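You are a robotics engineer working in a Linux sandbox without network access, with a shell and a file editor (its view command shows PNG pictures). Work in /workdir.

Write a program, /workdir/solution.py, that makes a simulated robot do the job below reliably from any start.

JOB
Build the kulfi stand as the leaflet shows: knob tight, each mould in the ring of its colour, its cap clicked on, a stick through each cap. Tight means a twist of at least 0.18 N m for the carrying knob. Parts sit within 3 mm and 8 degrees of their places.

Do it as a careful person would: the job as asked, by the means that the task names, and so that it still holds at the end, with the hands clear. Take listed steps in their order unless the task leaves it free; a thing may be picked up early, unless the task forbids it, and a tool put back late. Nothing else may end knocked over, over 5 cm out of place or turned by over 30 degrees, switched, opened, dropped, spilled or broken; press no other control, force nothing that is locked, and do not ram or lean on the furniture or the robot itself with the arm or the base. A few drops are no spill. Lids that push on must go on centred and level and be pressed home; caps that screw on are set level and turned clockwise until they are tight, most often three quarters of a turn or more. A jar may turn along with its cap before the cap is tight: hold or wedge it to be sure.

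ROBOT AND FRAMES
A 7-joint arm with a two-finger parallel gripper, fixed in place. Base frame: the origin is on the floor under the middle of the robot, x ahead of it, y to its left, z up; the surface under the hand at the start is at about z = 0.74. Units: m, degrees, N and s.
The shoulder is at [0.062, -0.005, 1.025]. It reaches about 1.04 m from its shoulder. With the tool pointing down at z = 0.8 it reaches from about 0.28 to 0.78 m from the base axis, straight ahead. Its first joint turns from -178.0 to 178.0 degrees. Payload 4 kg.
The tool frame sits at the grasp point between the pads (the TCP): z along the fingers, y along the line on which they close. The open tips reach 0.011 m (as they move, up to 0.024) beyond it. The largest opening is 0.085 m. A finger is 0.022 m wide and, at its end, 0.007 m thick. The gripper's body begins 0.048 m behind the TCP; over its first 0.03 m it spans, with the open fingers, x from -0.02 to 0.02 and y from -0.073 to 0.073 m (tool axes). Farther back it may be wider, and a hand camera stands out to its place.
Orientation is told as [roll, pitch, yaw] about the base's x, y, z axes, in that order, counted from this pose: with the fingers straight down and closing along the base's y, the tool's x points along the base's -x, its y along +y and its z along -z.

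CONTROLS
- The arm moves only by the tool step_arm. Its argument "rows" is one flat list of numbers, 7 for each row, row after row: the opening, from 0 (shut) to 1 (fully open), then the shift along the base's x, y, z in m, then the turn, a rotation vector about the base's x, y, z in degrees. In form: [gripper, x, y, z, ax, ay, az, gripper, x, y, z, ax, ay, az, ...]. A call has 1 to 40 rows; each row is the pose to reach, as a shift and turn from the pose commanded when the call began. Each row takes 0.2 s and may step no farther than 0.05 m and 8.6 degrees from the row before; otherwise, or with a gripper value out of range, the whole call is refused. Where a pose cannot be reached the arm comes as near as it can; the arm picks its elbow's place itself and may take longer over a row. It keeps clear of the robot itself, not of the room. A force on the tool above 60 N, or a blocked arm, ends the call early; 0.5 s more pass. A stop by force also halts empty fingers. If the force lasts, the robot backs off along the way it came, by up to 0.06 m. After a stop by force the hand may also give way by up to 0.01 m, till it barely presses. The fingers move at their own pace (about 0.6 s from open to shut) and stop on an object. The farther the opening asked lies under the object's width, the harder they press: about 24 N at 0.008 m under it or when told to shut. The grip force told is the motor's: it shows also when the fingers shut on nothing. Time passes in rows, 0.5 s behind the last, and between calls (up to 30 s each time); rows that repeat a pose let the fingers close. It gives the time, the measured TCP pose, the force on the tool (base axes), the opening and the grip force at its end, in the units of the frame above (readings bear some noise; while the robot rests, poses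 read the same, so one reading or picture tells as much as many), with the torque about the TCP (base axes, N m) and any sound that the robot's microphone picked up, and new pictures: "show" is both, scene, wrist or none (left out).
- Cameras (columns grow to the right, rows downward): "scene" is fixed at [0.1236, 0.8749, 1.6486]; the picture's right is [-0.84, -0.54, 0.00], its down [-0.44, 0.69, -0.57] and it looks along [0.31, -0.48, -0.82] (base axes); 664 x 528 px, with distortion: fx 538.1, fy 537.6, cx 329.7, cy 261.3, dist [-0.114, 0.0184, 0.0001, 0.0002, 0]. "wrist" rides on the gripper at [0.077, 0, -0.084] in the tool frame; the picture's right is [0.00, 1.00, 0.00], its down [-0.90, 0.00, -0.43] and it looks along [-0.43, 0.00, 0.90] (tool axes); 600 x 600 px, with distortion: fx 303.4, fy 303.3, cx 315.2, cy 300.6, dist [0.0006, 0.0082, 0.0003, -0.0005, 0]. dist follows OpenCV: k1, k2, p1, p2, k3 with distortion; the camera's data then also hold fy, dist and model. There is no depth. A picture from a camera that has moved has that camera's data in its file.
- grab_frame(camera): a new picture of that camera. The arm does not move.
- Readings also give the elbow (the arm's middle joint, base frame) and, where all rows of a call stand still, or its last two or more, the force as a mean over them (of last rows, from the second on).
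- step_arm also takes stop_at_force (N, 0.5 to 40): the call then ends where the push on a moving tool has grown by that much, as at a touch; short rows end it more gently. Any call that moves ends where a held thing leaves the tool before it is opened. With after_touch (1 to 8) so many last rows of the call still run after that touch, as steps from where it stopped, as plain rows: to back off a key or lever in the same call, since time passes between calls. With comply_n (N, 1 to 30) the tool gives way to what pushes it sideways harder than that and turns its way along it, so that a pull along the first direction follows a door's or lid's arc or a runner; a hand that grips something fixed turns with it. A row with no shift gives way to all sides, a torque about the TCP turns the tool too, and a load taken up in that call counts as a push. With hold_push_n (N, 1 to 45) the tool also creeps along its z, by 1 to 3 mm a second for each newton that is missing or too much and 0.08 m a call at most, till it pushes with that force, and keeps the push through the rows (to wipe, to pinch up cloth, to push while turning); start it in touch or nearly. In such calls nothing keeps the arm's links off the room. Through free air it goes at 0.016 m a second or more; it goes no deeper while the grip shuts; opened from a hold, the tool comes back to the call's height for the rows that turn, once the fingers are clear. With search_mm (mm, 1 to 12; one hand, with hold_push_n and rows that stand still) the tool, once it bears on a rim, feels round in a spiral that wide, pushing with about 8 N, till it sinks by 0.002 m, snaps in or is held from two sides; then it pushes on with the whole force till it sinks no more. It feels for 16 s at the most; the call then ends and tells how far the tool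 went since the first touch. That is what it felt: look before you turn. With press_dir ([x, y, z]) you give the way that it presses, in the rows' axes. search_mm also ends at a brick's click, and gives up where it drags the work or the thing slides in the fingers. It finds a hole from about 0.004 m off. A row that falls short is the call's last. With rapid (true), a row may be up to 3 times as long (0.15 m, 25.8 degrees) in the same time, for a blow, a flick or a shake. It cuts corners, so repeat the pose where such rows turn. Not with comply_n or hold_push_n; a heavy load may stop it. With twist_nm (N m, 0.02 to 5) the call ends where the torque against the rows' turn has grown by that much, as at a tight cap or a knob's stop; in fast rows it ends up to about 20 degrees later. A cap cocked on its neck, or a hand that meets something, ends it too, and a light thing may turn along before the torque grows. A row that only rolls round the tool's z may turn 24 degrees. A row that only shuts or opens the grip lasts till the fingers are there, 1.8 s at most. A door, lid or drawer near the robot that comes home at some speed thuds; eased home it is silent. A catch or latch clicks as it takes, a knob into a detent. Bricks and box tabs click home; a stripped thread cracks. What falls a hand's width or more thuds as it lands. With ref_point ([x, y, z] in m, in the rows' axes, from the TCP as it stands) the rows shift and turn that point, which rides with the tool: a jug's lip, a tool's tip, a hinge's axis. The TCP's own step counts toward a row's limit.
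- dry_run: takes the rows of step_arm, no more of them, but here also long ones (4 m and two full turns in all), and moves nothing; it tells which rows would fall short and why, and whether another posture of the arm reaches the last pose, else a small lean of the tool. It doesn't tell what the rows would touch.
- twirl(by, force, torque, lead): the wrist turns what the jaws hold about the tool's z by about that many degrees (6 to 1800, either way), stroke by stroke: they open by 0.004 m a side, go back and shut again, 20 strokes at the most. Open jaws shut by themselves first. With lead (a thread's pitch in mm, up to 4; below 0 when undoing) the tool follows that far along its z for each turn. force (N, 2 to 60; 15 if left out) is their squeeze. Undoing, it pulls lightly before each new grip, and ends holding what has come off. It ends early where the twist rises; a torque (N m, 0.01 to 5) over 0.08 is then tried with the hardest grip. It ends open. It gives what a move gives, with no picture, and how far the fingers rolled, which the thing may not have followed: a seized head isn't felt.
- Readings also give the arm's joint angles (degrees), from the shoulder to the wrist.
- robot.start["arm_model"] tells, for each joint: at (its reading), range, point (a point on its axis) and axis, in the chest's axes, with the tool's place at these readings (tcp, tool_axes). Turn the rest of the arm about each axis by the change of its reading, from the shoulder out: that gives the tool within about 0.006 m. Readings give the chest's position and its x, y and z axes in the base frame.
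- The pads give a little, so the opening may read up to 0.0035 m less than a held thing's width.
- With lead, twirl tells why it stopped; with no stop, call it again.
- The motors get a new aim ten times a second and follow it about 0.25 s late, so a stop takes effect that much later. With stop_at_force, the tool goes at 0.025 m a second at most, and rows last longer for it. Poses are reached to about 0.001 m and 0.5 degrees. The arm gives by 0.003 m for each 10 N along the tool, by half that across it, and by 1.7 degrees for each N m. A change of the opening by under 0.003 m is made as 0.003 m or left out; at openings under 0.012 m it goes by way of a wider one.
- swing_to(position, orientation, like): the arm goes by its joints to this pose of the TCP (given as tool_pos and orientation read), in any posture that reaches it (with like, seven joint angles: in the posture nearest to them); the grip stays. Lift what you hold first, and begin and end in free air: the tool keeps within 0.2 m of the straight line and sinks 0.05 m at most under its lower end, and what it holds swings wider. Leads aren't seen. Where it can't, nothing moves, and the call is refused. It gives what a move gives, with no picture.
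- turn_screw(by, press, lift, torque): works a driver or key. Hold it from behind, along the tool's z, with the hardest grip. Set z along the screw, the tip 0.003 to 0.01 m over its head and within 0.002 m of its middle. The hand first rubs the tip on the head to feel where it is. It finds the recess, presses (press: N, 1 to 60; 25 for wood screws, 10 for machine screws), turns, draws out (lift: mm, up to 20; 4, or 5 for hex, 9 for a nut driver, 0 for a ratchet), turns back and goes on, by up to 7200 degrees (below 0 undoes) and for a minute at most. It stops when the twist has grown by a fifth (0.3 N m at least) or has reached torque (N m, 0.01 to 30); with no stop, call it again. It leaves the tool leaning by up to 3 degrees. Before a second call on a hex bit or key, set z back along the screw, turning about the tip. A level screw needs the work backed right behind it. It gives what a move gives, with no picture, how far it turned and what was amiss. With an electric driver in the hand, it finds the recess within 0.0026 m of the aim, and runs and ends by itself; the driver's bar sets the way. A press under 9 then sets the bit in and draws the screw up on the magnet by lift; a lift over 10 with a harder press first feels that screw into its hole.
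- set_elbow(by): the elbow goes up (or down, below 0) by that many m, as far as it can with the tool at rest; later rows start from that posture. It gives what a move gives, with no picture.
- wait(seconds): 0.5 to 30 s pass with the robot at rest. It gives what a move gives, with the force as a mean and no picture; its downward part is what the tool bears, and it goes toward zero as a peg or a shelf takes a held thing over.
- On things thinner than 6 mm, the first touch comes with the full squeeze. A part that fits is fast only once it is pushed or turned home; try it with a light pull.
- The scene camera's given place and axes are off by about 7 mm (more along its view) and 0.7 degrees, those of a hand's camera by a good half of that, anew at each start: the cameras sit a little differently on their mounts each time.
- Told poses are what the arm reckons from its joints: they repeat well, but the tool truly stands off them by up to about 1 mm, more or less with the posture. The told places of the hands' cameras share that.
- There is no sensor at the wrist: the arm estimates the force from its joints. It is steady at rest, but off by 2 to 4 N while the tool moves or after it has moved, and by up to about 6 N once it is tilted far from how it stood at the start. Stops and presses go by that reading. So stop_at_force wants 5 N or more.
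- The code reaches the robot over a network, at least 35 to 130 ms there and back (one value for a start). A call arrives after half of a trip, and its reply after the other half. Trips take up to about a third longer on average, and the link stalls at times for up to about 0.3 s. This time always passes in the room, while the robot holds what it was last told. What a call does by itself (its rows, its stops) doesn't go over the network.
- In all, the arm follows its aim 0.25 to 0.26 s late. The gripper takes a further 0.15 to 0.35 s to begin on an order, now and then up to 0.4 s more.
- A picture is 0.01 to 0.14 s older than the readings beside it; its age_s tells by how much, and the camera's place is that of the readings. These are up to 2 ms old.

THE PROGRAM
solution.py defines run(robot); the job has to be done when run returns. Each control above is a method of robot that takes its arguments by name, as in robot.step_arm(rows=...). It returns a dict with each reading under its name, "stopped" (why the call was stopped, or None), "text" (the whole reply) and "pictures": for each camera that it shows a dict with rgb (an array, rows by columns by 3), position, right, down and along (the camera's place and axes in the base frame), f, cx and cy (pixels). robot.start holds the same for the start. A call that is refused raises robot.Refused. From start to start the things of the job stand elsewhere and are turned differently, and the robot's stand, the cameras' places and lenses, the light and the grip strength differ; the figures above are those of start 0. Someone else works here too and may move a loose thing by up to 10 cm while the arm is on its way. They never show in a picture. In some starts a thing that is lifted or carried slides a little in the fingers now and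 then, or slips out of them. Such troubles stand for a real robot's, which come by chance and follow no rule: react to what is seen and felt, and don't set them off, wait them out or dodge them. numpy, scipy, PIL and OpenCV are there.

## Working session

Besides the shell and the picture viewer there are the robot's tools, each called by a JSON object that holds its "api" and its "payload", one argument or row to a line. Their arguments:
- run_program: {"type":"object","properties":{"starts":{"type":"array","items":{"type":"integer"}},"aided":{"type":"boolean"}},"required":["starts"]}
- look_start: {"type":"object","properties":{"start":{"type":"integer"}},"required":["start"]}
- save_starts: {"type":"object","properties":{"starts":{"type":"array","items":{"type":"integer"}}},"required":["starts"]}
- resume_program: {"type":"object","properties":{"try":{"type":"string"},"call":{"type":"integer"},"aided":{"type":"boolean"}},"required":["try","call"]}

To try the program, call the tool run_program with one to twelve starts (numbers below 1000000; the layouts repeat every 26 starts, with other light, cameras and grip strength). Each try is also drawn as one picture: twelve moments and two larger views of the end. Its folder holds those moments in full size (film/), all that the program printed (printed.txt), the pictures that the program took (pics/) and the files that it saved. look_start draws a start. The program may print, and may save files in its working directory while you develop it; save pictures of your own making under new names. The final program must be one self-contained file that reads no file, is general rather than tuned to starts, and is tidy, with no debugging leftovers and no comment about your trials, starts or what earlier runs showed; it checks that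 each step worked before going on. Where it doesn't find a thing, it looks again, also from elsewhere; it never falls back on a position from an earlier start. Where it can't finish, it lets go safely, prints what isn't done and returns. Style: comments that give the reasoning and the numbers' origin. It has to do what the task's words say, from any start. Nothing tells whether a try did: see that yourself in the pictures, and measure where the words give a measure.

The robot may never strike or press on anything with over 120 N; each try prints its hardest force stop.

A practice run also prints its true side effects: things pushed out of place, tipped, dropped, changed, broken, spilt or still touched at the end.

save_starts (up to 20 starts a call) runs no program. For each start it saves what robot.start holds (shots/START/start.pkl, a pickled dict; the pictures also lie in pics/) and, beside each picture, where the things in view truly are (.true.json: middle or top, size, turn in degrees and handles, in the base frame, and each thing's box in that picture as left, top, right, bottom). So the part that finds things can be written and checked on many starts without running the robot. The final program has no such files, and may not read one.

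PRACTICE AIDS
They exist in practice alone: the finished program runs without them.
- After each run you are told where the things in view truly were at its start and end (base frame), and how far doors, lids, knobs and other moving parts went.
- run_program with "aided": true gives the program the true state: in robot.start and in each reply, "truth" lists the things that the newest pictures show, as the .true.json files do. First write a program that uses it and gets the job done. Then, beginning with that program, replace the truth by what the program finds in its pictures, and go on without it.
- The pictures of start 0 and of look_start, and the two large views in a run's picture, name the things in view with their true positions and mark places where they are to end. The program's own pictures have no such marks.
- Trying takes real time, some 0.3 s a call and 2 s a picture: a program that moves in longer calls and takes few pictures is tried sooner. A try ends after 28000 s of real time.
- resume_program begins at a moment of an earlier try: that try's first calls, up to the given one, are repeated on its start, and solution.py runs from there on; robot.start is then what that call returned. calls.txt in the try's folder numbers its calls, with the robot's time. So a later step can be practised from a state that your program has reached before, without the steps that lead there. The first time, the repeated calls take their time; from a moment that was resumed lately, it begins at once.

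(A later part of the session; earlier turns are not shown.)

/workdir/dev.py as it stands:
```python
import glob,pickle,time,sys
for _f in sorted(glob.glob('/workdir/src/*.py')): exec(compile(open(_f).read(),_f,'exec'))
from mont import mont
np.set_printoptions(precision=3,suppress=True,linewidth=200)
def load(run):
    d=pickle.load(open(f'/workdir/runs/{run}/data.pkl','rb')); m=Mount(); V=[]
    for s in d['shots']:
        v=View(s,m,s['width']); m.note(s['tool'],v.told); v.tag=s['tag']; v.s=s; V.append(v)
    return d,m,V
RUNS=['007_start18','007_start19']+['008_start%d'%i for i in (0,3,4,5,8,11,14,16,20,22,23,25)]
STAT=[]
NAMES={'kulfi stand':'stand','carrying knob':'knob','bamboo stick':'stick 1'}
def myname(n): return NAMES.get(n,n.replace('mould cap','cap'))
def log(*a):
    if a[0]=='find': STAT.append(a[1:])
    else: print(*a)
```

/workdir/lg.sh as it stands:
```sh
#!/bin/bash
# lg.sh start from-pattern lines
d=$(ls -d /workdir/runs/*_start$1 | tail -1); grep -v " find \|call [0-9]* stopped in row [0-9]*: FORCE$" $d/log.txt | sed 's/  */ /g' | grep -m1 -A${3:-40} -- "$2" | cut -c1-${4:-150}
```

{"api": "run_program", "payload": {
  "starts": [4,5,11,1,2,6,7,9,14,20,22,25],
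  "aided": true
}}

```text
start 4: the program ran to its end; ended at 982 s after 445 calls; force stops 0; side effects: none; picture: runs/018_start4/film.png
truly, at the start (base frame, m): kulfi stand middle [0.66, 0.215, 0.806], turned -90.0 degrees; drip dish middle [0.705, 0.405, 0.759], turned -90.0 degrees; holder plate middle [0.511, 0.481, 0.767], turned 101.0 degrees; spacer tube middle [0.518, 0.093, 0.771], turned -109.0 degrees; red mould middle [0.715, -0.083, 0.786], turned -90.0 degrees; bamboo stick middle [0.53, 0.057, 0.812], turned -90.0 degrees; yellow mould middle [0.567, 0.064, 0.786], turned 93.0 degrees; bamboo stick middle [0.53, 0.022, 0.812], turned -90.0 degrees; green mould middle [0.791, -0.063, 0.776], turned -37.0 degrees; bamboo stick middle [0.53, -0.013, 0.812], turned -90.0 degrees; blue mould middle [0.512, -0.104, 0.786], turned -177.0 degrees; bamboo stick middle [0.53, -0.048, 0.812], turned -90.0 degrees; carrying knob middle [0.571, -0.175, 0.766], turned 105.0 degrees; red mould cap middle [0.636, 0.075, 0.76], turned 114.0 degrees; yellow mould cap middle [0.654, -0.184, 0.76], turned 173.0 degrees; green mould cap middle [0.63, -0.013, 0.76], turned -90.0 degrees
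truly, at the end (base frame, m): kulfi stand middle [0.66, 0.215, 0.806], turned -90.0 degrees; drip dish middle [0.66, 0.216, 0.759], turned -90.0 degrees; holder plate middle [0.66, 0.216, 0.807], turned -90.0 degrees; spacer tube middle [0.659, 0.215, 0.838], turned -164.0 degrees; red mould middle [0.624, 0.252, 0.79], turned -119.0 degrees; bamboo stick middle [0.53, 0.057, 0.812], turned -90.0 degrees; yellow mould middle [0.625, 0.179, 0.79], turned 109.0 degrees; bamboo stick middle [0.53, 0.022, 0.812], turned -90.0 degrees; green mould middle [0.697, 0.18, 0.79], turned -74.0 degrees; bamboo stick middle [0.53, -0.013, 0.812], turned -90.0 degrees; blue mould middle [0.697, 0.253, 0.79], turned -165.0 degrees; bamboo stick middle [0.655, 0.108, 0.751], turned 139.0 degrees; carrying knob middle [0.66, 0.215, 0.876], turned 128.0 degrees; red mould cap middle [0.624, 0.252, 0.827], turned 75.0 degrees; yellow mould cap middle [0.625, 0.179, 0.827], turned -130.0 degrees; green mould cap middle [0.697, 0.18, 0.827], turned -109.0 degrees
Stopped: there is no free way for the hand.
Not done: stick for the blue cap, stick for the green cap, stick for the yellow cap, stick for the red cap.

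start 5: the program ran to its end; ended at 1129 s after 478 calls; force stops 0; side effects: none; picture: runs/018_start5/film.png
truly, at the start (base frame, m): kulfi stand middle [0.491, -0.477, 0.806], turned -135.0 degrees; drip dish middle [0.682, -0.374, 0.759], turned -135.0 degrees; holder plate middle [0.626, -0.169, 0.767], turned -137.0 degrees; spacer tube middle [0.287, -0.58, 0.771], turned 16.0 degrees; red mould middle [0.341, -0.741, 0.786], turned -135.0 degrees; bamboo stick middle [0.309, -0.511, 0.812], turned -135.0 degrees; yellow mould middle [0.366, -0.462, 0.758], turned 170.0 degrees; bamboo stick middle [0.284, -0.536, 0.812], turned -135.0 degrees; green mould middle [0.397, -0.775, 0.776], turned -13.0 degrees; bamboo stick middle [0.259, -0.561, 0.812], turned -135.0 degrees; blue mould middle [0.41, -0.651, 0.786], turned -83.0 degrees; bamboo stick middle [0.235, -0.586, 0.812], turned -135.0 degrees; carrying knob middle [0.06, -0.728, 0.756], turned 162.0 degrees; red mould cap middle [0.38, -0.582, 0.76], turned -135.0 degrees; yellow mould cap middle [0.196, -0.761, 0.758], turned -151.0 degrees; green mould cap middle [0.283, -0.668, 0.76], turned 140.0 degrees
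truly, at the end (base frame, m): kulfi stand middle [0.491, -0.477, 0.806], turned -135.0 degrees; drip dish middle [0.491, -0.477, 0.759], turned -135.0 degrees; holder plate middle [0.491, -0.477, 0.807], turned -135.0 degrees; spacer tube middle [0.491, -0.478, 0.838], turned -47.0 degrees; red mould middle [0.491, -0.426, 0.79], turned -122.0 degrees; bamboo stick middle [0.491, -0.528, 0.82], turned -100.0 degrees; yellow mould middle [0.44, -0.477, 0.79], turned 104.0 degrees; bamboo stick middle [0.491, -0.425, 0.82], turned -145.0 degrees; green mould middle [0.491, -0.528, 0.79], turned 67.0 degrees; bamboo stick middle [0.543, -0.476, 0.82], turned -25.0 degrees; blue mould middle [0.542, -0.477, 0.79], turned -26.0 degrees; bamboo stick middle [0.44, -0.478, 0.82], turned -65.0 degrees; carrying knob middle [0.491, -0.477, 0.876], turned 167.0 degrees; red mould cap middle [0.491, -0.426, 0.827], turned -133.0 degrees; yellow mould cap middle [0.44, -0.477, 0.827], turned -136.0 degrees; green mould cap middle [0.491, -0.528, 0.827], turned 157.0 degrees
The kulfi stand is built.

start 11: the program ran to its end; ended at 1550 s after 720 calls; force stops 0; side effects: none; picture: runs/018_start11/film.png
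truly, at the start (base frame, m): kulfi stand middle [0.668, 0.367, 0.806], turned -90.0 degrees; drip dish middle [0.757, 0.557, 0.759], turned -90.0 degrees; holder plate middle [0.55, 0.682, 0.767], turned -69.0 degrees; spacer tube middle [0.547, 0.042, 0.771], turned 121.0 degrees; red mould middle [0.762, 0.05, 0.786], turned -93.0 degrees; bamboo stick middle [0.584, 0.2, 0.812], turned -93.0 degrees; yellow mould middle [0.739, 0.197, 0.786], turned 109.0 degrees; bamboo stick middle [0.583, 0.165, 0.812], turned -93.0 degrees; green mould middle [0.793, -0.026, 0.786], turned 177.0 degrees; bamboo stick middle [0.581, 0.13, 0.812], turned -93.0 degrees; blue mould middle [0.765, 0.12, 0.786], turned -93.0 degrees; bamboo stick middle [0.579, 0.095, 0.812], turned -93.0 degrees; carrying knob middle [0.581, -0.032, 0.766], turned -136.0 degrees; red mould cap middle [0.635, 0.22, 0.76], turned 47.0 degrees; yellow mould cap middle [0.688, -0.045, 0.76], turned -100.0 degrees; green mould cap middle [0.681, 0.125, 0.76], turned -93.0 degrees
truly, at the end (base frame, m): kulfi stand middle [0.728, 0.416, 0.806], turned -87.0 degrees; drip dish middle [0.728, 0.416, 0.759], turned -86.0 degrees; holder plate middle [0.728, 0.415, 0.807], turned -87.0 degrees; bamboo stick middle [0.585, 0.2, 0.812], turned -93.0 degrees; green mould middle [0.766, 0.381, 0.79], turned -123.0 degrees; blue mould middle [0.441, 0.357, 0.776], turned -92.0 degrees; bamboo stick middle [0.579, 0.095, 0.812], turned -93.0 degrees; green mould cap middle [0.681, 0.125, 0.76], turned -93.0 degrees; blue mould cap middle [0.677, 0.055, 0.76], turned -93.0 degrees; mould board middle [0.664, 0.091, 0.759], turned -93.0 degrees
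Not done: blue mould, blue cap, green cap, stick for the blue cap, stick for the green cap.

start 1: the program ran to its end; ended at 1080 s after 489 calls; force stops 0; side effects: none; picture: runs/018_start1/film.png
truly, at the start (base frame, m): kulfi stand middle [0.646, 0.208, 0.806], turned -89.0 degrees; drip dish middle [0.703, 0.415, 0.759], turned -91.0 degrees; holder plate middle [0.518, 0.573, 0.764], turned 87.0 degrees; spacer tube middle [0.544, -0.104, 0.771], turned -9.0 degrees; red mould middle [0.715, -0.083, 0.786], turned -90.0 degrees; bamboo stick middle [0.53, 0.057, 0.812], turned -90.0 degrees; yellow mould middle [0.666, 0.053, 0.786], turned 119.0 degrees; bamboo stick middle [0.53, 0.022, 0.812], turned -90.0 degrees; green mould middle [0.666, -0.155, 0.786], turned -180.0 degrees; bamboo stick middle [0.53, -0.013, 0.812], turned -90.0 degrees; blue mould middle [0.715, -0.013, 0.786], turned -90.0 degrees; bamboo stick middle [0.53, -0.048, 0.812], turned -90.0 degrees; carrying knob middle [0.495, -0.165, 0.766], turned 64.0 degrees; red mould cap middle [0.598, 0.051, 0.76], turned -179.0 degrees; yellow mould cap middle [0.794, -0.114, 0.75], turned -10.0 degrees; green mould cap middle [0.63, -0.013, 0.76], turned -90.0 degrees
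truly, at the end (base frame, m): kulfi stand middle [0.646, 0.209, 0.806], turned -89.0 degrees; drip dish middle [0.646, 0.209, 0.759], turned 90.0 degrees; holder plate middle [0.647, 0.208, 0.807], turned -90.0 degrees; spacer tube middle [0.646, 0.209, 0.838], turned 87.0 degrees; red mould middle [0.61, 0.244, 0.79], turned -119.0 degrees; bamboo stick middle [0.683, 0.245, 0.82], turned -140.0 degrees; yellow mould middle [0.611, 0.172, 0.79], turned 149.0 degrees; bamboo stick middle [0.609, 0.244, 0.82], turned 155.0 degrees; green mould middle [0.683, 0.173, 0.79], turned 165.0 degrees; bamboo stick middle [0.611, 0.172, 0.82], turned -54.0 degrees; blue mould middle [0.683, 0.245, 0.79], turned -4.0 degrees; bamboo stick middle [0.683, 0.173, 0.821], turned -40.0 degrees; carrying knob middle [0.646, 0.209, 0.876], turned 99.0 degrees; red mould cap middle [0.61, 0.244, 0.827], turned 147.0 degrees; yellow mould cap middle [0.611, 0.172, 0.827], turned 47.0 degrees; green mould cap middle [0.683, 0.173, 0.827], turned -110.0 degrees
The kulfi stand is built.

start 2: the program ran to its end; ended at 974 s after 438 calls; force stops 0; side effects: none; picture: runs/018_start2/film.png
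truly, at the start (base frame, m): kulfi stand middle [0.657, 0.247, 0.806], turned -87.0 degrees; drip dish middle [0.702, 0.465, 0.759], turned -89.0 degrees; holder plate middle [0.534, 0.533, 0.767], turned -89.0 degrees; spacer tube middle [0.495, -0.058, 0.771], turned -145.0 degrees; red mould middle [0.715, -0.033, 0.786], turned -90.0 degrees; bamboo stick middle [0.53, 0.107, 0.812], turned -90.0 degrees; yellow mould middle [0.715, 0.107, 0.786], turned -90.0 degrees; bamboo stick middle [0.53, 0.072, 0.812], turned -90.0 degrees; green mould middle [0.673, -0.115, 0.786], turned 40.0 degrees; bamboo stick middle [0.53, 0.037, 0.812], turned -90.0 degrees; blue mould middle [0.715, 0.037, 0.786], turned -90.0 degrees; bamboo stick middle [0.53, 0.002, 0.812], turned -90.0 degrees; carrying knob middle [0.485, 0.016, 0.766], turned -143.0 degrees; red mould cap middle [0.607, 0.103, 0.76], turned 172.0 degrees; yellow mould cap middle [0.805, -0.119, 0.75], turned -146.0 degrees; green mould cap middle [0.63, 0.037, 0.76], turned -90.0 degrees
truly, at the end (base frame, m): kulfi stand middle [0.657, 0.248, 0.806], turned -87.0 degrees; drip dish middle [0.657, 0.248, 0.759], turned 1.0 degrees; holder plate middle [0.657, 0.248, 0.807], turned -88.0 degrees; spacer tube middle [0.657, 0.248, 0.838], turned -136.0 degrees; red mould middle [0.62, 0.283, 0.79], turned -126.0 degrees; bamboo stick middle [0.693, 0.285, 0.82], turned -138.0 degrees; yellow mould middle [0.623, 0.21, 0.79], turned -73.0 degrees; bamboo stick middle [0.621, 0.282, 0.82], turned 160.0 degrees; green mould middle [0.695, 0.213, 0.79], turned 26.0 degrees; bamboo stick middle [0.623, 0.21, 0.821], turned -38.0 degrees; blue mould middle [0.693, 0.286, 0.79], turned -102.0 degrees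; bamboo stick middle [0.694, 0.213, 0.82], turned -52.0 degrees; carrying knob middle [0.657, 0.248, 0.876], turned -133.0 degrees; red mould cap middle [0.62, 0.283, 0.827], turned 150.0 degrees; yellow mould cap middle [0.623, 0.21, 0.827], turned -68.0 degrees; green mould cap middle [0.695, 0.213, 0.827], turned -98.0 degrees
The kulfi stand is built.

start 6: the program ran to its end; ended at 1045 s after 459 calls; force stops 0; side effects: none; picture: runs/018_start6/film.png
truly, at the start (base frame, m): kulfi stand middle [0.662, 0.263, 0.806], turned -4.0 degrees; drip dish middle [0.706, 0.459, 0.759], turned -91.0 degrees; holder plate middle [0.51, 0.548, 0.767], turned 114.0 degrees; spacer tube middle [0.69, -0.082, 0.771], turned 167.0 degrees; red mould middle [0.715, -0.033, 0.786], turned -90.0 degrees; bamboo stick middle [0.53, 0.107, 0.812], turned -90.0 degrees; yellow mould middle [0.572, 0.094, 0.786], turned 93.0 degrees; bamboo stick middle [0.53, 0.072, 0.812], turned -90.0 degrees; green mould middle [0.797, -0.031, 0.776], turned 126.0 degrees; bamboo stick middle [0.53, 0.037, 0.812], turned -90.0 degrees; blue mould middle [0.715, 0.037, 0.786], turned -90.0 degrees; bamboo stick middle [0.53, 0.002, 0.812], turned -90.0 degrees; carrying knob middle [0.534, -0.138, 0.766], turned -123.0 degrees; red mould cap middle [0.63, 0.107, 0.76], turned -90.0 degrees; yellow mould cap middle [0.801, -0.109, 0.75], turned 111.0 degrees; green mould cap middle [0.49, -0.062, 0.76], turned 4.0 degrees
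truly, at the end (base frame, m): kulfi stand middle [0.662, 0.263, 0.806], turned -4.0 degrees; drip dish middle [0.662, 0.263, 0.759], turned -3.0 degrees; holder plate middle [0.663, 0.263, 0.807], turned -94.0 degrees; spacer tube middle [0.663, 0.263, 0.838], turned 131.0 degrees; red mould middle [0.629, 0.302, 0.79], turned -109.0 degrees; bamboo stick middle [0.701, 0.296, 0.82], turned -129.0 degrees; yellow mould middle [0.624, 0.229, 0.79], turned 119.0 degrees; bamboo stick middle [0.624, 0.229, 0.821], turned -39.0 degrees; green mould middle [0.696, 0.225, 0.79], turned -128.0 degrees; bamboo stick middle [0.628, 0.301, 0.82], turned 151.0 degrees; blue mould middle [0.701, 0.296, 0.79], turned -99.0 degrees; bamboo stick middle [0.696, 0.224, 0.821], turned 151.0 degrees; carrying knob middle [0.662, 0.263, 0.876], turned -102.0 degrees; red mould cap middle [0.629, 0.302, 0.827], turned -124.0 degrees; yellow mould cap middle [0.624, 0.229, 0.827], turned -179.0 degrees; green mould cap middle [0.696, 0.225, 0.827], turned -9.0 degrees
The kulfi stand is built.

start 7: the program ran to its end; ended at 1193 s after 563 calls; force stops 0; side effects: none; picture: runs/018_start7/film.png
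truly, at the start (base frame, m): kulfi stand middle [0.676, 0.31, 0.806], turned -89.0 degrees; drip dish middle [0.755, 0.505, 0.759], turned -90.0 degrees; holder plate middle [0.546, 0.534, 0.767], turned -140.0 degrees; spacer tube middle [0.698, 0.187, 0.771], turned 166.0 degrees; red mould middle [0.765, 0.017, 0.786], turned -90.0 degrees; bamboo stick middle [0.58, 0.157, 0.812], turned -90.0 degrees; yellow mould middle [0.765, 0.157, 0.786], turned -90.0 degrees; bamboo stick middle [0.58, 0.122, 0.812], turned -90.0 degrees; green mould middle [0.838, -0.078, 0.776], turned -148.0 degrees; bamboo stick middle [0.58, 0.087, 0.812], turned -90.0 degrees; blue mould middle [0.765, 0.087, 0.786], turned -90.0 degrees; bamboo stick middle [0.58, 0.052, 0.812], turned -90.0 degrees; carrying knob middle [0.603, -0.082, 0.766], turned -159.0 degrees; red mould cap middle [0.634, 0.16, 0.76], turned 83.0 degrees; yellow mould cap middle [0.688, -0.087, 0.76], turned -149.0 degrees; green mould cap middle [0.703, 0.109, 0.76], turned 16.0 degrees
truly, at the end (base frame, m): kulfi stand middle [0.676, 0.31, 0.806], turned -89.0 degrees; drip dish middle [0.676, 0.31, 0.759], turned 1.0 degrees; holder plate middle [0.676, 0.309, 0.807], turned -89.0 degrees; spacer tube middle [0.676, 0.31, 0.838], turned -111.0 degrees; red mould middle [0.64, 0.345, 0.79], turned -119.0 degrees; yellow mould middle [0.641, 0.272, 0.79], turned -84.0 degrees; bamboo stick middle [0.712, 0.274, 0.821], turned -134.0 degrees; green mould middle [0.713, 0.275, 0.79], turned -45.0 degrees; bamboo stick middle [0.638, 0.345, 0.821], turned -51.0 degrees; blue mould middle [0.71, 0.346, 0.79], turned -93.0 degrees; bamboo stick middle [0.641, 0.272, 0.82], turned -68.0 degrees; carrying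 knob middle [0.676, 0.31, 0.876], turned -84.0 degrees; red mould cap middle [0.639, 0.345, 0.827], turned 63.0 degrees; yellow mould cap middle [0.641, 0.272, 0.827], turned -123.0 degrees; green mould cap middle [0.713, 0.275, 0.827], turned -27.0 degrees; blue mould cap middle [0.71, 0.346, 0.827], turned -176.0 degrees
The kulfi stand is built.

start 9: the program ran to its end; ended at 999 s after 437 calls; force stops 0; side effects: none; picture: runs/018_start9/film.png
truly, at the start (base frame, m): kulfi stand middle [0.641, 0.317, 0.806], turned -88.0 degrees; drip dish middle [0.705, 0.505, 0.759], turned -90.0 degrees; holder plate middle [0.512, 0.59, 0.767], turned 161.0 degrees; spacer tube middle [0.493, -0.008, 0.771], turned 33.0 degrees; red mould middle [0.715, 0.017, 0.786], turned -90.0 degrees; bamboo stick middle [0.53, 0.157, 0.812], turned -90.0 degrees; yellow mould middle [0.715, 0.157, 0.786], turned -90.0 degrees; bamboo stick middle [0.53, 0.122, 0.812], turned -90.0 degrees; green mould middle [0.682, -0.082, 0.786], turned -51.0 degrees; bamboo stick middle [0.53, 0.087, 0.812], turned -90.0 degrees; blue mould middle [0.745, 0.078, 0.786], turned -30.0 degrees; bamboo stick middle [0.53, 0.052, 0.812], turned -90.0 degrees; carrying knob middle [0.473, -0.098, 0.756], turned -145.0 degrees; red mould cap middle [0.642, 0.182, 0.76], turned -58.0 degrees; yellow mould cap middle [0.813, 0.044, 0.75], turned -15.0 degrees; green mould cap middle [0.62, 0.095, 0.76], turned 5.0 degrees
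truly, at the end (base frame, m): kulfi stand middle [0.641, 0.317, 0.806], turned -89.0 degrees; drip dish middle [0.641, 0.318, 0.759], turned 0.0 degrees; holder plate middle [0.641, 0.317, 0.807], turned -90.0 degrees; spacer tube middle [0.641, 0.317, 0.838], turned 89.0 degrees; red mould middle [0.605, 0.354, 0.79], turned -119.0 degrees; yellow mould middle [0.605, 0.282, 0.79], turned -75.0 degrees; bamboo stick middle [0.605, 0.282, 0.82], turned -40.0 degrees; green mould middle [0.677, 0.281, 0.79], turned -69.0 degrees; bamboo stick middle [0.677, 0.281, 0.82], turned 140.0 degrees; blue mould middle [0.677, 0.353, 0.79], turned -19.0 degrees; bamboo stick middle [0.605, 0.353, 0.821], turned -116.0 degrees; carrying knob middle [0.641, 0.317, 0.876], turned -125.0 degrees; red mould cap middle [0.605, 0.354, 0.827], turned -125.0 degrees; yellow mould cap middle [0.605, 0.282, 0.827], turned -7.0 degrees; green mould cap middle [0.677, 0.281, 0.827], turned -32.0 degrees; blue mould cap middle [0.677, 0.353, 0.827], turned -30.0 degrees
The kulfi stand is built.

start 14: the program ran to its end; ended at 1058 s after 446 calls; force stops 0; side effects: none; picture: runs/018_start14/film.png
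truly, at the start (base frame, m): kulfi stand middle [0.554, -0.398, 0.806], turned -136.0 degrees; drip dish middle [0.758, -0.308, 0.759], turned -135.0 degrees; holder plate middle [0.651, -0.134, 0.766], turned -172.0 degrees; spacer tube middle [0.38, -0.503, 0.771], turned -134.0 degrees; red mould middle [0.387, -0.697, 0.786], turned -151.0 degrees; bamboo stick middle [0.38, -0.441, 0.812], turned -135.0 degrees; yellow mould middle [0.473, -0.538, 0.786], turned -167.0 degrees; bamboo stick middle [0.355, -0.465, 0.812], turned -135.0 degrees; green mould middle [0.401, -0.796, 0.758], turned -148.0 degrees; bamboo stick middle [0.33, -0.49, 0.812], turned -135.0 degrees; blue mould middle [0.461, -0.621, 0.786], turned -135.0 degrees; bamboo stick middle [0.305, -0.515, 0.812], turned -135.0 degrees; carrying knob middle [0.23, -0.643, 0.766], turned 24.0 degrees; red mould cap middle [0.431, -0.465, 0.76], turned 99.0 degrees; yellow mould cap middle [0.286, -0.698, 0.76], turned -75.0 degrees; green mould cap middle [0.401, -0.561, 0.76], turned -135.0 degrees
truly, at the end (base frame, m): kulfi stand middle [0.554, -0.398, 0.806], turned -136.0 degrees; drip dish middle [0.554, -0.398, 0.759], turned -47.0 degrees; holder plate middle [0.554, -0.397, 0.807], turned -137.0 degrees; spacer tube middle [0.554, -0.398, 0.838], turned -156.0 degrees; red mould middle [0.555, -0.347, 0.79], turned -158.0 degrees; bamboo stick middle [0.503, -0.396, 0.82], turned -66.0 degrees; yellow mould middle [0.503, -0.396, 0.79], turned -138.0 degrees; bamboo stick middle [0.555, -0.347, 0.82], turned -86.0 degrees; green mould middle [0.552, -0.448, 0.79], turned -49.0 degrees; bamboo stick middle [0.551, -0.449, 0.821], turned -86.0 degrees; blue mould middle [0.604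, -0.399, 0.79], turned -82.0 degrees; bamboo stick middle [0.604, -0.398, 0.82], turned -7.0 degrees; carrying knob middle [0.554, -0.398, 0.876], turned 60.0 degrees; red mould cap middle [0.555, -0.347, 0.827], turned 72.0 degrees; yellow mould cap middle [0.503, -0.396, 0.827], turned -6.0 degrees; green mould cap middle [0.552, -0.448, 0.827], turned -134.0 degrees
The kulfi stand is built.

start 20: the program ran to its end; ended at 1031 s after 458 calls; force stops 0; side effects: none; picture: runs/018_start20/film.png
truly, at the start (base frame, m): kulfi stand middle [0.362, -0.567, 0.806], turned -175.0 degrees; drip dish middle [0.556, -0.651, 0.759], turned 179.0 degrees; holder plate middle [0.568, -0.466, 0.767], turned -11.0 degrees; spacer tube middle [0.057, -0.48, 0.771], turned -180.0 degrees; red mould middle [0.01, -0.627, 0.786], turned 54.0 degrees; bamboo stick middle [0.207, -0.48, 0.812], turned 180.0 degrees; yellow mould middle [0.207, -0.665, 0.786], turned -180.0 degrees; bamboo stick middle [0.172, -0.48, 0.812], turned -180.0 degrees; green mould middle [-0.024, -0.748, 0.776], turned 92.0 degrees; bamboo stick middle [0.137, -0.48, 0.812], turned 180.0 degrees; blue mould middle [0.137, -0.665, 0.786], turned -180.0 degrees; bamboo stick middle [0.102, -0.48, 0.812], turned -180.0 degrees; carrying knob middle [0.199, -0.435, 0.766], turned 56.0 degrees; red mould cap middle [0.227, -0.599, 0.76], turned 107.0 degrees; yellow mould cap middle [0.07, -0.725, 0.755], turned -84.0 degrees; green mould cap middle [0.137, -0.58, 0.76], turned 180.0 degrees
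truly, at the end (base frame, m): kulfi stand middle [0.362, -0.566, 0.806], turned -175.0 degrees; drip dish middle [0.362, -0.567, 0.759], turned -86.0 degrees; holder plate middle [0.361, -0.566, 0.807], turned -175.0 degrees; spacer tube middle [0.362, -0.567, 0.838], turned -106.0 degrees; red mould middle [0.394, -0.528, 0.79], turned 27.0 degrees; bamboo stick middle [0.401, -0.599, 0.821], turned 134.0 degrees; yellow mould middle [0.323, -0.533, 0.79], turned -151.0 degrees; bamboo stick middle [0.323, -0.533, 0.821], turned -166.0 degrees; green mould middle [0.328, -0.605, 0.79], turned -148.0 degrees; bamboo stick middle [0.394, -0.527, 0.821], turned 54.0 degrees; blue mould middle [0.401, -0.599, 0.79], turned 170.0 degrees; bamboo stick middle [0.329, -0.604, 0.82], turned 68.0 degrees; carrying knob middle [0.362, -0.566, 0.876], turned 75.0 degrees; red mould cap middle [0.394, -0.528, 0.827], turned 41.0 degrees; yellow mould cap middle [0.323, -0.533, 0.827], turned -42.0 degrees; green mould cap middle [0.328, -0.605, 0.827], turned 174.0 degrees
The kulfi stand is built.

start 22: the program ran to its end; ended at 1024 s after 460 calls; force stops 0; side effects: none; picture: runs/018_start22/film.png
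truly, at the start (base frame, m): kulfi stand middle [0.73, 0.157, 0.806], turned -88.0 degrees; drip dish middle [0.755, 0.355, 0.759], turned -90.0 degrees; holder plate middle [0.546, 0.418, 0.767], turned 119.0 degrees; spacer tube middle [0.63, -0.155, 0.771], turned -58.0 degrees; red mould middle [0.737, -0.144, 0.786], turned 89.0 degrees; bamboo stick middle [0.58, 0.007, 0.812], turned -90.0 degrees; yellow mould middle [0.765, 0.007, 0.786], turned -90.0 degrees; bamboo stick middle [0.58, -0.028, 0.812], turned -90.0 degrees; green mould middle [0.819, -0.211, 0.776], turned -98.0 degrees; bamboo stick middle [0.58, -0.063, 0.812], turned -90.0 degrees; blue mould middle [0.765, -0.063, 0.786], turned -90.0 degrees; bamboo stick middle [0.58, -0.098, 0.812], turned -90.0 degrees; carrying knob middle [0.528, -0.219, 0.766], turned -164.0 degrees; red mould cap middle [0.68, 0.007, 0.76], turned -90.0 degrees; yellow mould cap middle [0.713, -0.248, 0.759], turned 179.0 degrees; green mould cap middle [0.68, -0.063, 0.76], turned -90.0 degrees
truly, at the end (base frame, m): kulfi stand middle [0.73, 0.156, 0.806], turned -88.0 degrees; drip dish middle [0.731, 0.157, 0.759], turned 0.0 degrees; holder plate middle [0.731, 0.157, 0.807], turned -90.0 degrees; spacer tube middle [0.73, 0.157, 0.838], turned -22.0 degrees; red mould middle [0.694, 0.193, 0.79], turned 76.0 degrees; bamboo stick middle [0.766, 0.193, 0.82], turned 16.0 degrees; yellow mould middle [0.696, 0.12, 0.79], turned -71.0 degrees; bamboo stick middle [0.694, 0.193, 0.82], turned -54.0 degrees; green mould middle [0.766, 0.121, 0.79], turned -1.0 degrees; bamboo stick middle [0.696, 0.12, 0.82], turned -19.0 degrees; blue mould middle [0.766, 0.193, 0.79], turned -4.0 degrees; bamboo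 stick middle [0.766, 0.12, 0.82], turned -48.0 degrees; carrying knob middle [0.73, 0.156, 0.876], turned -99.0 degrees; red mould cap middle [0.694, 0.193, 0.827], turned -99.0 degrees; yellow mould cap middle [0.696, 0.12, 0.827], turned -105.0 degrees; green mould cap middle [0.766, 0.121, 0.827], turned -110.0 degrees
The kulfi stand is built.

start 25: the program ran to its end; ended at 1182 s after 516 calls; force stops 0; side effects: none; picture: runs/018_start25/film.png
truly, at the start (base frame, m): kulfi stand middle [0.694, 0.113, 0.806], turned -87.0 degrees; drip dish middle [0.743, 0.306, 0.759], turned -90.0 degrees; holder plate middle [0.529, 0.455, 0.765], turned -153.0 degrees; spacer tube middle [0.613, -0.166, 0.771], turned -102.0 degrees; red mould middle [0.765, -0.183, 0.786], turned -90.0 degrees; bamboo stick middle [0.58, -0.043, 0.812], turned -90.0 degrees; yellow mould middle [0.678, -0.225, 0.786], turned -157.0 degrees; bamboo stick middle [0.58, -0.078, 0.812], turned -90.0 degrees; green mould middle [0.69, -0.329, 0.758], turned 177.0 degrees; bamboo stick middle [0.58, -0.113, 0.812], turned -90.0 degrees; blue mould middle [0.765, -0.113, 0.786], turned -90.0 degrees; bamboo stick middle [0.58, -0.148, 0.812], turned -90.0 degrees; carrying knob middle [0.453, -0.043, 0.756], turned 146.0 degrees; red mould cap middle [0.68, -0.043, 0.76], turned -90.0 degrees; yellow mould cap middle [0.829, -0.248, 0.755], turned -85.0 degrees; green mould cap middle [0.68, -0.113, 0.76], turned -90.0 degrees
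truly, at the end (base frame, m): kulfi stand middle [0.694, 0.113, 0.806], turned -87.0 degrees; drip dish middle [0.694, 0.114, 0.759], turned 92.0 degrees; holder plate middle [0.694, 0.113, 0.807], turned -90.0 degrees; spacer tube middle [0.695, 0.114, 0.838], turned 3.0 degrees; red mould middle [0.658, 0.15, 0.79], turned -96.0 degrees; bamboo stick middle [0.73, 0.077, 0.821], turned -55.0 degrees; yellow mould middle [0.659, 0.077, 0.79], turned -112.0 degrees; bamboo stick middle [0.658, 0.149, 0.82], turned -40.0 degrees; green mould middle [0.73, 0.077, 0.79], turned -16.0 degrees; bamboo stick middle [0.658, 0.077, 0.82], turned -5.0 degrees; blue mould middle [0.73, 0.15, 0.79], turned -8.0 degrees; bamboo stick middle [0.73, 0.15, 0.82], turned 50.0 degrees; carrying knob middle [0.694, 0.113, 0.876], turned -157.0 degrees; red mould cap middle [0.658, 0.15, 0.827], turned -110.0 degrees; yellow mould cap middle [0.659, 0.077, 0.827], turned -103.0 degrees; green mould cap middle [0.73, 0.077, 0.827], turned -98.0 degrees
The kulfi stand is built.
```

```bash
cd /workdir && python sm.py 018 5 | cut -c1-165
```

```text
# 1 tw .01 .03 .01 .32 .18 .34 .28 12 2200 press 20 14 21 18 1080.2 END calls 489 pics 117 cpu 133
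    [holder plate] 159.9 SETBACK the holder plate is not in the fingers
    [holder plate] 163.6 around holder plate
    [holder plate] 196.4 call 74 heard: thud|stopped in row 7: the held thing left the tool
    [holder plate] 196.4 aim off 211.57 134.04
    [holder plate] 196.4 SETBACK the arm stopped short (stopped in row 7: the held thing left the tool; the commanded pose is now the measured one)
# 2 tw .02 .02 .03 .47 .27 .36 .5 14 2192 press 29 16 23 23 973.8 END calls 438 pics 94 cpu 122
    [blue mould] 482.5 aim off 0.62 0.99
    [st yellow cap] 948.9 final look
# 4 tw .03 .04 .01 .47 .49 .52 .4 18 2192 press 28 26 14 26 981.6 END calls 445 pics 90 cpu 154
    [spacer tube] 234.6 searched [-0.72 -1.39 -0. ] -1.69
    [red cap] 780.6 carrier pic 63 [-2.4 1.1 0.2 1.8 5.3 0. ] sup 0.78/0.68 seen 0.3 err [-3.9 1.7 0. ] tilt 5.5/0
    [red cap] 783.1 carrier pic 64 [-0.1 0.1 0. 0.2 0.1 0. ] sup 0.74/0.75 seen 0.4 err [-3.9 1.8 0. ] tilt 5.7/0
    [yellow cap] 821.4 carrier pic 68 [-2.2 0.2 -0. 2.5 5.2 0. ] sup 0.74/0.63 seen 0.1 err [-2.9 1.2 -0.2] tilt 5.7/0
    [yellow cap] 823.7 carrier pic 69 [-2. 0.2 -0. 2. 4.9 0. ] sup 0.72/0.62 seen 0.1 err [-2.7 1.1 -0.2] tilt 5.3/0
# 5 tw .04 .04 .03 .32 .3 .35 .63 14 2184 press 24 22 22 25 1129.1 END calls 478 pics 103 cpu 143
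    231.4 REST knob
    260.3 REST knob
    825.8 REST yellow cap
    [st red cap] 1105.1 final look
# 6 tw -.01 .04 .0 .13 .31 .29 .42 11 2176 press 14 21 20 12 1044.5 END calls 459 pics 106 cpu 128
    [red mould] 572.4 aim off 343.78 33.72
    [red mould] 572.4 SETBACK the arm stopped short (stopped in row 4: the held thing left the tool; the commanded pose is now the measured one)
    [red mould] 575.9 around red mould
    [red mould] 607.5 call 236 heard: thud|stopped in row 10: the held thing left the tool
    [red mould] 607.5 aim off 364.35 175.1
# 7 tw .03 -.05 .03 .3 .58 .35 .49 29 2192 press 26 24 25 22 1193.2 END calls 563 pics 111 cpu 126
    [red cap] 844.8 SETBACK the red cap is not in the fingers
    [red cap] 850.3 around red cap
    [st blue cap] 984.0 held pic 80 [0. 0.7 0. 0.6 0. 0. ] sup 0.64/0.64 seen 0.6 err [-15.3 -14.9 4.2] tilt 19.3/1
    [st blue cap] 984.0 SETBACK the stick for the blue cap has slid in the fingers
    [st blue cap] 985.9 held pic 81 [0. 0.5 0. 0.7 0. 0. ] sup 0.35/0.35 seen 0.3 err [-15.4 -14.7 4.3] tilt 19.3/1
# 9 tw .07 .19 .0 .35 .41 .42 .53 15 2184 press 23 15 24 25 999.2 END calls 437 pics 94 cpu 116
    [knob] 238.0 aim off 1.62 0.14
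    [yellow cap] 784.5 aim off 1.61 0.22
    [st blue cap] 826.6 aim off 1.66 0.31
    [st yellow cap] 975.0 final look
# 11 tw -.02 .01 .0 .4 .49 .12 .5 22 2192 press 18 17 1549.7 END calls 720 pics 204 cpu 263
    [blue mould] 570.9 TRUTH moved kulfi stand [0.667, 0.367, 0.806] [0.729, 0.413, 0.808] 1 pic 34
    [blue mould] 570.9 TRUTH moved drip dish [0.667, 0.367, 0.759] [0.728, 0.413, 0.76] 1 pic 34
    [blue mould] 570.9 TRUTH moved holder plate [0.668, 0.367, 0.807] [0.729, 0.413, 0.809] 1 pic 34
    [blue mould] 570.9 TRUTH moved spacer tube [0.667, 0.367, 0.838] [0.729, 0.414, 0.839] 1 pic 34
    [blue mould] 570.9 TRUTH moved carrying knob [0.667, 0.367, 0.876] [0.729, 0.414, 0.877] 1 pic 34
# 14 tw .03 -.01 .03 .32 .4 .52 .34 11 2184 press 18 25 18 15 1058.2 END calls 446 pics 103 cpu 129
    [holder plate] 170.2 stand pic 18 [-0.1 0.4 0.1 0. 0. 0. ] sup 0.61/0.57 seen 1.0 err [-0.5 2.3 0.1] tilt 0.0/0
    [holder plate] 173.2 stand pic 19 [-0. 0.1 0.3 0. 0. 0. ] sup 0.62/0.56 seen 1.0 err [-0.5 2.4 0.3] tilt 0.0/0
    [spacer tube] 203.7 aim off 1.65 0.44
    [knob] 262.0 stand pic 29 [-0.1 0.1 -0.4 0. 0. -0. ] sup 0.88/0.88 seen 3.4 err [-0.3 2.3 -0.4] tilt 0.0/0
    503.0 REST green mould
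# 20 tw .03 .01 .02 .15 .33 .28 .37 14 2184 press 21 15 19 21 1031.5 END calls 458 pics 105 cpu 130
    [drip dish] 105.6 SETBACK the drip dish is not in the fingers
    [drip dish] 109.2 around drip dish
    [blue cap] 704.3 carrier pic 61 [ 0.1 -0.7 -0.1 -0.2 1. 0. ] sup 0.60/0.60 seen 0.9 err [-2.4 -0.5 -0.1] tilt 1.0/0
    [st blue cap] 832.4 aim off 1.66 0.34
    [st green cap] 871.1 SETBACK something has been moved
# 22 tw .03 .04 .01 .46 .51 .54 .44 16 2192 press 18 16 18 19 1023.6 END calls 460 pics 99 cpu 119
    [drip dish] 138.5 searched [ 0.24 -0.8 0. ] 0.9
    [blue cap] 681.0 carrier pic 54 [-0.2 -0.1 0. 0.5 0.8 0. ] sup 0.75/0.72 seen 0.3 err [-1.7 1.5 -0. ] tilt 3.6/0
    [st green cap] 876.8 held pic 78 [ 0. 0.3 0. -0.4 0. 0. ] sup 0.81/0.81 seen 0.7 err [0.6 0.2 0.5] tilt 7.5/8
    [st green cap] 876.8 SETBACK the stick for the green cap has slid in the fingers
    [st green cap] 878.5 held pic 79 [ 0. 0.5 0. -0.5 0. 0. ] sup 0.84/0.84 seen 0.7 err [0.5 0.2 0.6] tilt 7.5/8
# 25 tw .02 .03 .21 .25 .22 .15 .33 18 2200 press 19 17 22 13 1182.1 END calls 516 pics 110 cpu 136
    [holder plate] 194.7 searched [-0.92 -0.82 0. ] 5.24
    251.2 REST knob
    [knob] 274.5 aim off 186.53 96.87
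    [knob] 274.5 SETBACK the arm stopped short (stopped in row 15: the held thing left the tool; the commanded pose is now the measured one)
    [knob] 278.8 around knob
```

```bash
cd /workdir && ./lg.sh 4 "== stick for the blue" 16 150; echo; grep -n "==\|SETBACK" runs/018_start11/log.txt | sed 's/  */ /g; s/ F \[.*//' | cut -c1-110 | head -48
```

```text
 840.2 == stick for the blue cap final cost 0.6 slant 4 w 5/19 tcp [ -1. 0. 121.] call 383
 847.9 close pic 71 [ 0.4 0.2 -0. -0.3 -0.4 0. ] sup 0.38/0.41 seen 0.8 err [0.6 0.6 0.3] tilt 0.6/0 0.98
 850.1 close pic 72 [-0.4 -0.2 -0.1 -0.2 0.4 0. ] sup 0.54/0.61 seen 1.5 err [0.2 0.4 0.3] tilt 0.6/0 0.99
 853.1 at grasp [-0.09 -0.19 -0.15] F [-0.3 -1.9 2.3]
 854.4 closed 5.6 23.6 F [-0.4 -2.1 2.3]
 861.1 call 393 heard: thud|stopped in row 8: the held thing left the tool
 861.1 aim off 183.23 16.78 F [0.9 0.3 0.8]
 861.1 SETBACK the arm stopped short (stopped in row 8: the held thing left the tool; the commanded pose is now the measured one) F [0.9 0.3 0.8]
 865.2 around stick for the blue cap F [ 0.7 -0.7 0.6]
 879.7 == stick for the blue cap final cost 6.1 slant -60 w 5/19 tcp [ 22. 0. 123.] call 405
 899.6 close pic 77 [ 0.6 0.6 0. 0.2 -0.2 0.2] sup 0.75/0.72 seen 0.7 err [1.2 0.8 0.3] tilt 97.1/97 0.98
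 901.7 close pic 78 [ 0.2 0.1 0. 0.1 -0.2 -0.2] sup 0.69/0.72 seen 1.7 err [1.4 0.9 0.3] tilt 96.9/97 0.99
 903.7 at grasp [-0.32 0.05 -0.16] F [ 1.3 -1.2 1.7]
 907.6 closed 5.6 24.1 F [-1. -0.4 1.6]
 909.9 SETBACK there is no free way for the hand F [ 0.1 -0.1 1. ]
 913.1 held pic 79 [ 0. 0.1 0. -0.1 0. 0. ] sup 0.73/0.73 seen 0.8 err [ 0.2 0.7 -1.6] tilt 82.1/98
 913.1 SETBACK there is no free way for the hand F [ 0. -0.2 0.8]

26: 66.2 == drip dish final cost 4.1 slant -52 w 28/42 tcp [-11. 0. 29.] call 25
40: 142.5 == holder plate final cost 2.5 slant 23 w 26/40 tcp [-3. -1. 32.] call 43
55: 190.8 == spacer tube final cost 1.7 slant 8 w 18/32 tcp [-1. 0. 40.] call 62
69: 232.1 == knob final cost 1.1 slant 4 w 33/47 tcp [-1. 0. 36.] call 80
107: 547.3 == blue mould final cost 2.2 slant 12 w 41/55 tcp [-1. 0. 84.] call 233
131: 590.9 SETBACK the stand is not where it was
141: 692.6 == blue mould final cost inf call 295
142: 692.6 SETBACK there is no way to grip the blue mould
146: 712.1 == blue mould final cost inf call 305
147: 712.1 SETBACK there is no way to grip the blue mould
150: 732.4 == green mould final cost 2.6 slant 30 w 41/55 tcp [-5. 0. 78.] call 314
163: 775.3 == red mould final cost 2.0 slant 23 w 41/55 tcp [-3. 0. 84.] call 332
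176: 814.4 == yellow mould final cost 1.5 slant 8 w 41/55 tcp [-0. 0. 84.] call 351
189: 851.2 == blue mould final cost inf call 370
190: 851.2 SETBACK there is no way to grip the blue mould
194: 873.3 == blue mould final cost inf call 380
195: 873.3 SETBACK there is no way to grip the blue mould
198: 894.3 == blue mould final cost inf call 389
199: 894.3 SETBACK there is no way to grip the blue mould
202: 916.1 == blue mould final cost inf call 399
203: 916.1 SETBACK there is no way to grip the blue mould
206: 939.8 == blue mould final cost inf call 409
207: 939.8 SETBACK there is no way to grip the blue mould
210: 963.1 == blue mould final cost inf call 419
211: 963.1 SETBACK there is no way to grip the blue mould
214: 986.8 == green cap final cost inf call 429
215: 986.8 SETBACK there is no way to grip the green cap
219:1004.4 == green cap final cost inf call 438
220:1004.4 SETBACK there is no way to grip the green cap
223:1020.8 == green cap final cost inf call 447
224:1020.8 SETBACK there is no way to grip the green cap
227:1036.8 == green cap final cost inf call 456
228:1036.8 SETBACK there is no way to grip the green cap
231:1053.4 == red cap final cost 3.9 slant 16 w 15/29 tcp [-1. 0. 39.] call 465
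249:1098.7 == yellow cap final cost 2.8 slant 8 w 15/29 tcp [ 1. 0. 38.] call 490
267:1143.8 == green cap final cost inf call 515
268:1143.8 SETBACK there is no way to grip the green cap
271:1161.6 == green cap final cost inf call 525
272:1161.6 SETBACK there is no way to grip the green cap
276:1178.7 == green cap final cost inf call 535
277:1178.7 SETBACK there is no way to grip the green cap
281:1195.1 == green cap final cost inf call 544
282:1195.1 SETBACK there is no way to grip the green cap
285:1210.9 == green cap final cost inf call 553
286:1210.9 SETBACK there is no way to grip the green cap
289:1227.1 == green cap final cost inf call 562
290:1227.1 SETBACK there is no way to grip the green cap
293:1243.1 == stick for the red cap final cost 1.7 slant 23 w 5/19 tcp [ -3. 0. 135.] call 571
```

```bash
cd /workdir && ./lg.sh 11 "== blue mould" 30 160; export OMP_NUM_THREADS=1; python rv.py 018_start11 33 34 35
```

```text
 547.3 == blue mould final cost 2.2 slant 12 w 41/55 tcp [-1. 0. 84.] call 233
 554.5 close pic 31 [ 0.1 0.2 -0.4 0. 0. 0. ] sup 0.89/0.89 seen 1.0 err [ 0.3 0. -0.2] tilt 0.0/0 0.98
 556.6 close pic 32 [-0.1 -0.2 -0.5 0. 0. 0. ] sup 0.87/0.87 seen 2.0 err [ 0.2 -0.2 -0.7] tilt 0.0/0 0.97
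 558.6 at grasp [ 0.1 0.04 -0.98] F [-0.4 -0.7 1. ]
 560.0 closed 40.3 25.4 F [ 0. -0.1 0.8]
 567.8 held pic 33 [-0.2 0. -0.1 0. 0.4 0. ] sup 0.77/0.77 seen 0.8 err [0.2 0. 0.8] tilt 0.3/0
 567.8 stand pic 33 [ 0. -0.2 -0.2 0. 0. -0. ] sup 0.91/0.91 seen 1.8 err [ 0.3 -0.6 -0.2] tilt 0.0/0
 570.9 TRUTH moved kulfi stand [0.667, 0.367, 0.806] [0.729, 0.413, 0.808] 1 pic 34
 570.9 TRUTH moved drip dish [0.667, 0.367, 0.759] [0.728, 0.413, 0.76] 1 pic 34
 570.9 TRUTH moved holder plate [0.668, 0.367, 0.807] [0.729, 0.413, 0.809] 1 pic 34
 570.9 TRUTH moved spacer tube [0.667, 0.367, 0.838] [0.729, 0.414, 0.839] 1 pic 34
 570.9 TRUTH moved carrying knob [0.667, 0.367, 0.876] [0.729, 0.414, 0.877] 1 pic 34
 570.9 held pic 34 [ 0.5 0.2 -0.2 0.5 0.1 0. ] sup 0.33/0.31 seen 0.8 err [1.3 0.1 0. ] tilt 1.0/2
 570.9 stand pic 34 [-0. -0. -0. 0. 0. 0.] sup 0.58/0.58 seen 3.0 err [-61.8 -46.7 -2. ] tilt 0.0/1
 573.0 lowered 12.0 [-4.4 -1.02 49.72] F [-3.2 -3.4 -0.6]
 575.3 lowered 12.0 [-4.4 1.98 49.42] F [-2.7 -2.9 1.4]
 586.3 call 248 the tool went since the first touch: [0.0049, -0.0108, -0.0005]
 586.3 searched [ 0.2 -9.02 0. ] 49.02 F [ 0.4 -0.5 6.3]
 589.4 lowered 12.0 [-1.9 0.7 49.12] F [ 0.8 0.5 -0.5]
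 590.9 held pic 35 [ 0.7 0.1 -0.6 -0.1 0.2 0. ] sup 0.41/0.33 seen 0.8 err [ 0.2 -0.2 -0.3] tilt 1.0/1
 590.9 stand pic 35 [-0. 0.1 -0.1 0. 0. 0. ] sup 0.10/0.15 seen 1.2 err [-60.8 -49.6 -0.1] tilt 0.0/0
 590.9 SETBACK the stand is not where it was F [-2.4 -1.1 -2.8]
 592.3 around stand F [-2.4 -1.3 -2.9]
 597.6 aim off 1.63 0.49 F [ 0.8 0.7 -1. ]
 623.6 aim off 1.61 0.32 F [-1.3 0.7 0.6]
 656.8 aim off 2.04 0.27 F [0.4 1.3 0.8]
 677.7 held pic 50 [ 0.7 -0. -0.2 -0.1 -1. 0. ] sup 0.89/0.85 seen 0.8 err [-0.1 -0.2 0.1] tilt 22.2/21
 685.3 held pic 51 [ 1. -0. -0.9 0.1 -0.6 0. ] sup 0.70/0.74 seen 0.8 err [-0.2 -0.8 -0. ] tilt 0.7/1
 689.1 lowered -4.0 [ 0.46 0.25 -0.31] F [-0.2 1.6 2. ]
 692.6 == blue mould final cost inf call 295
 692.6 SETBACK there is no way to grip the blue mould F [ 0. 0.8 -0.7]
```

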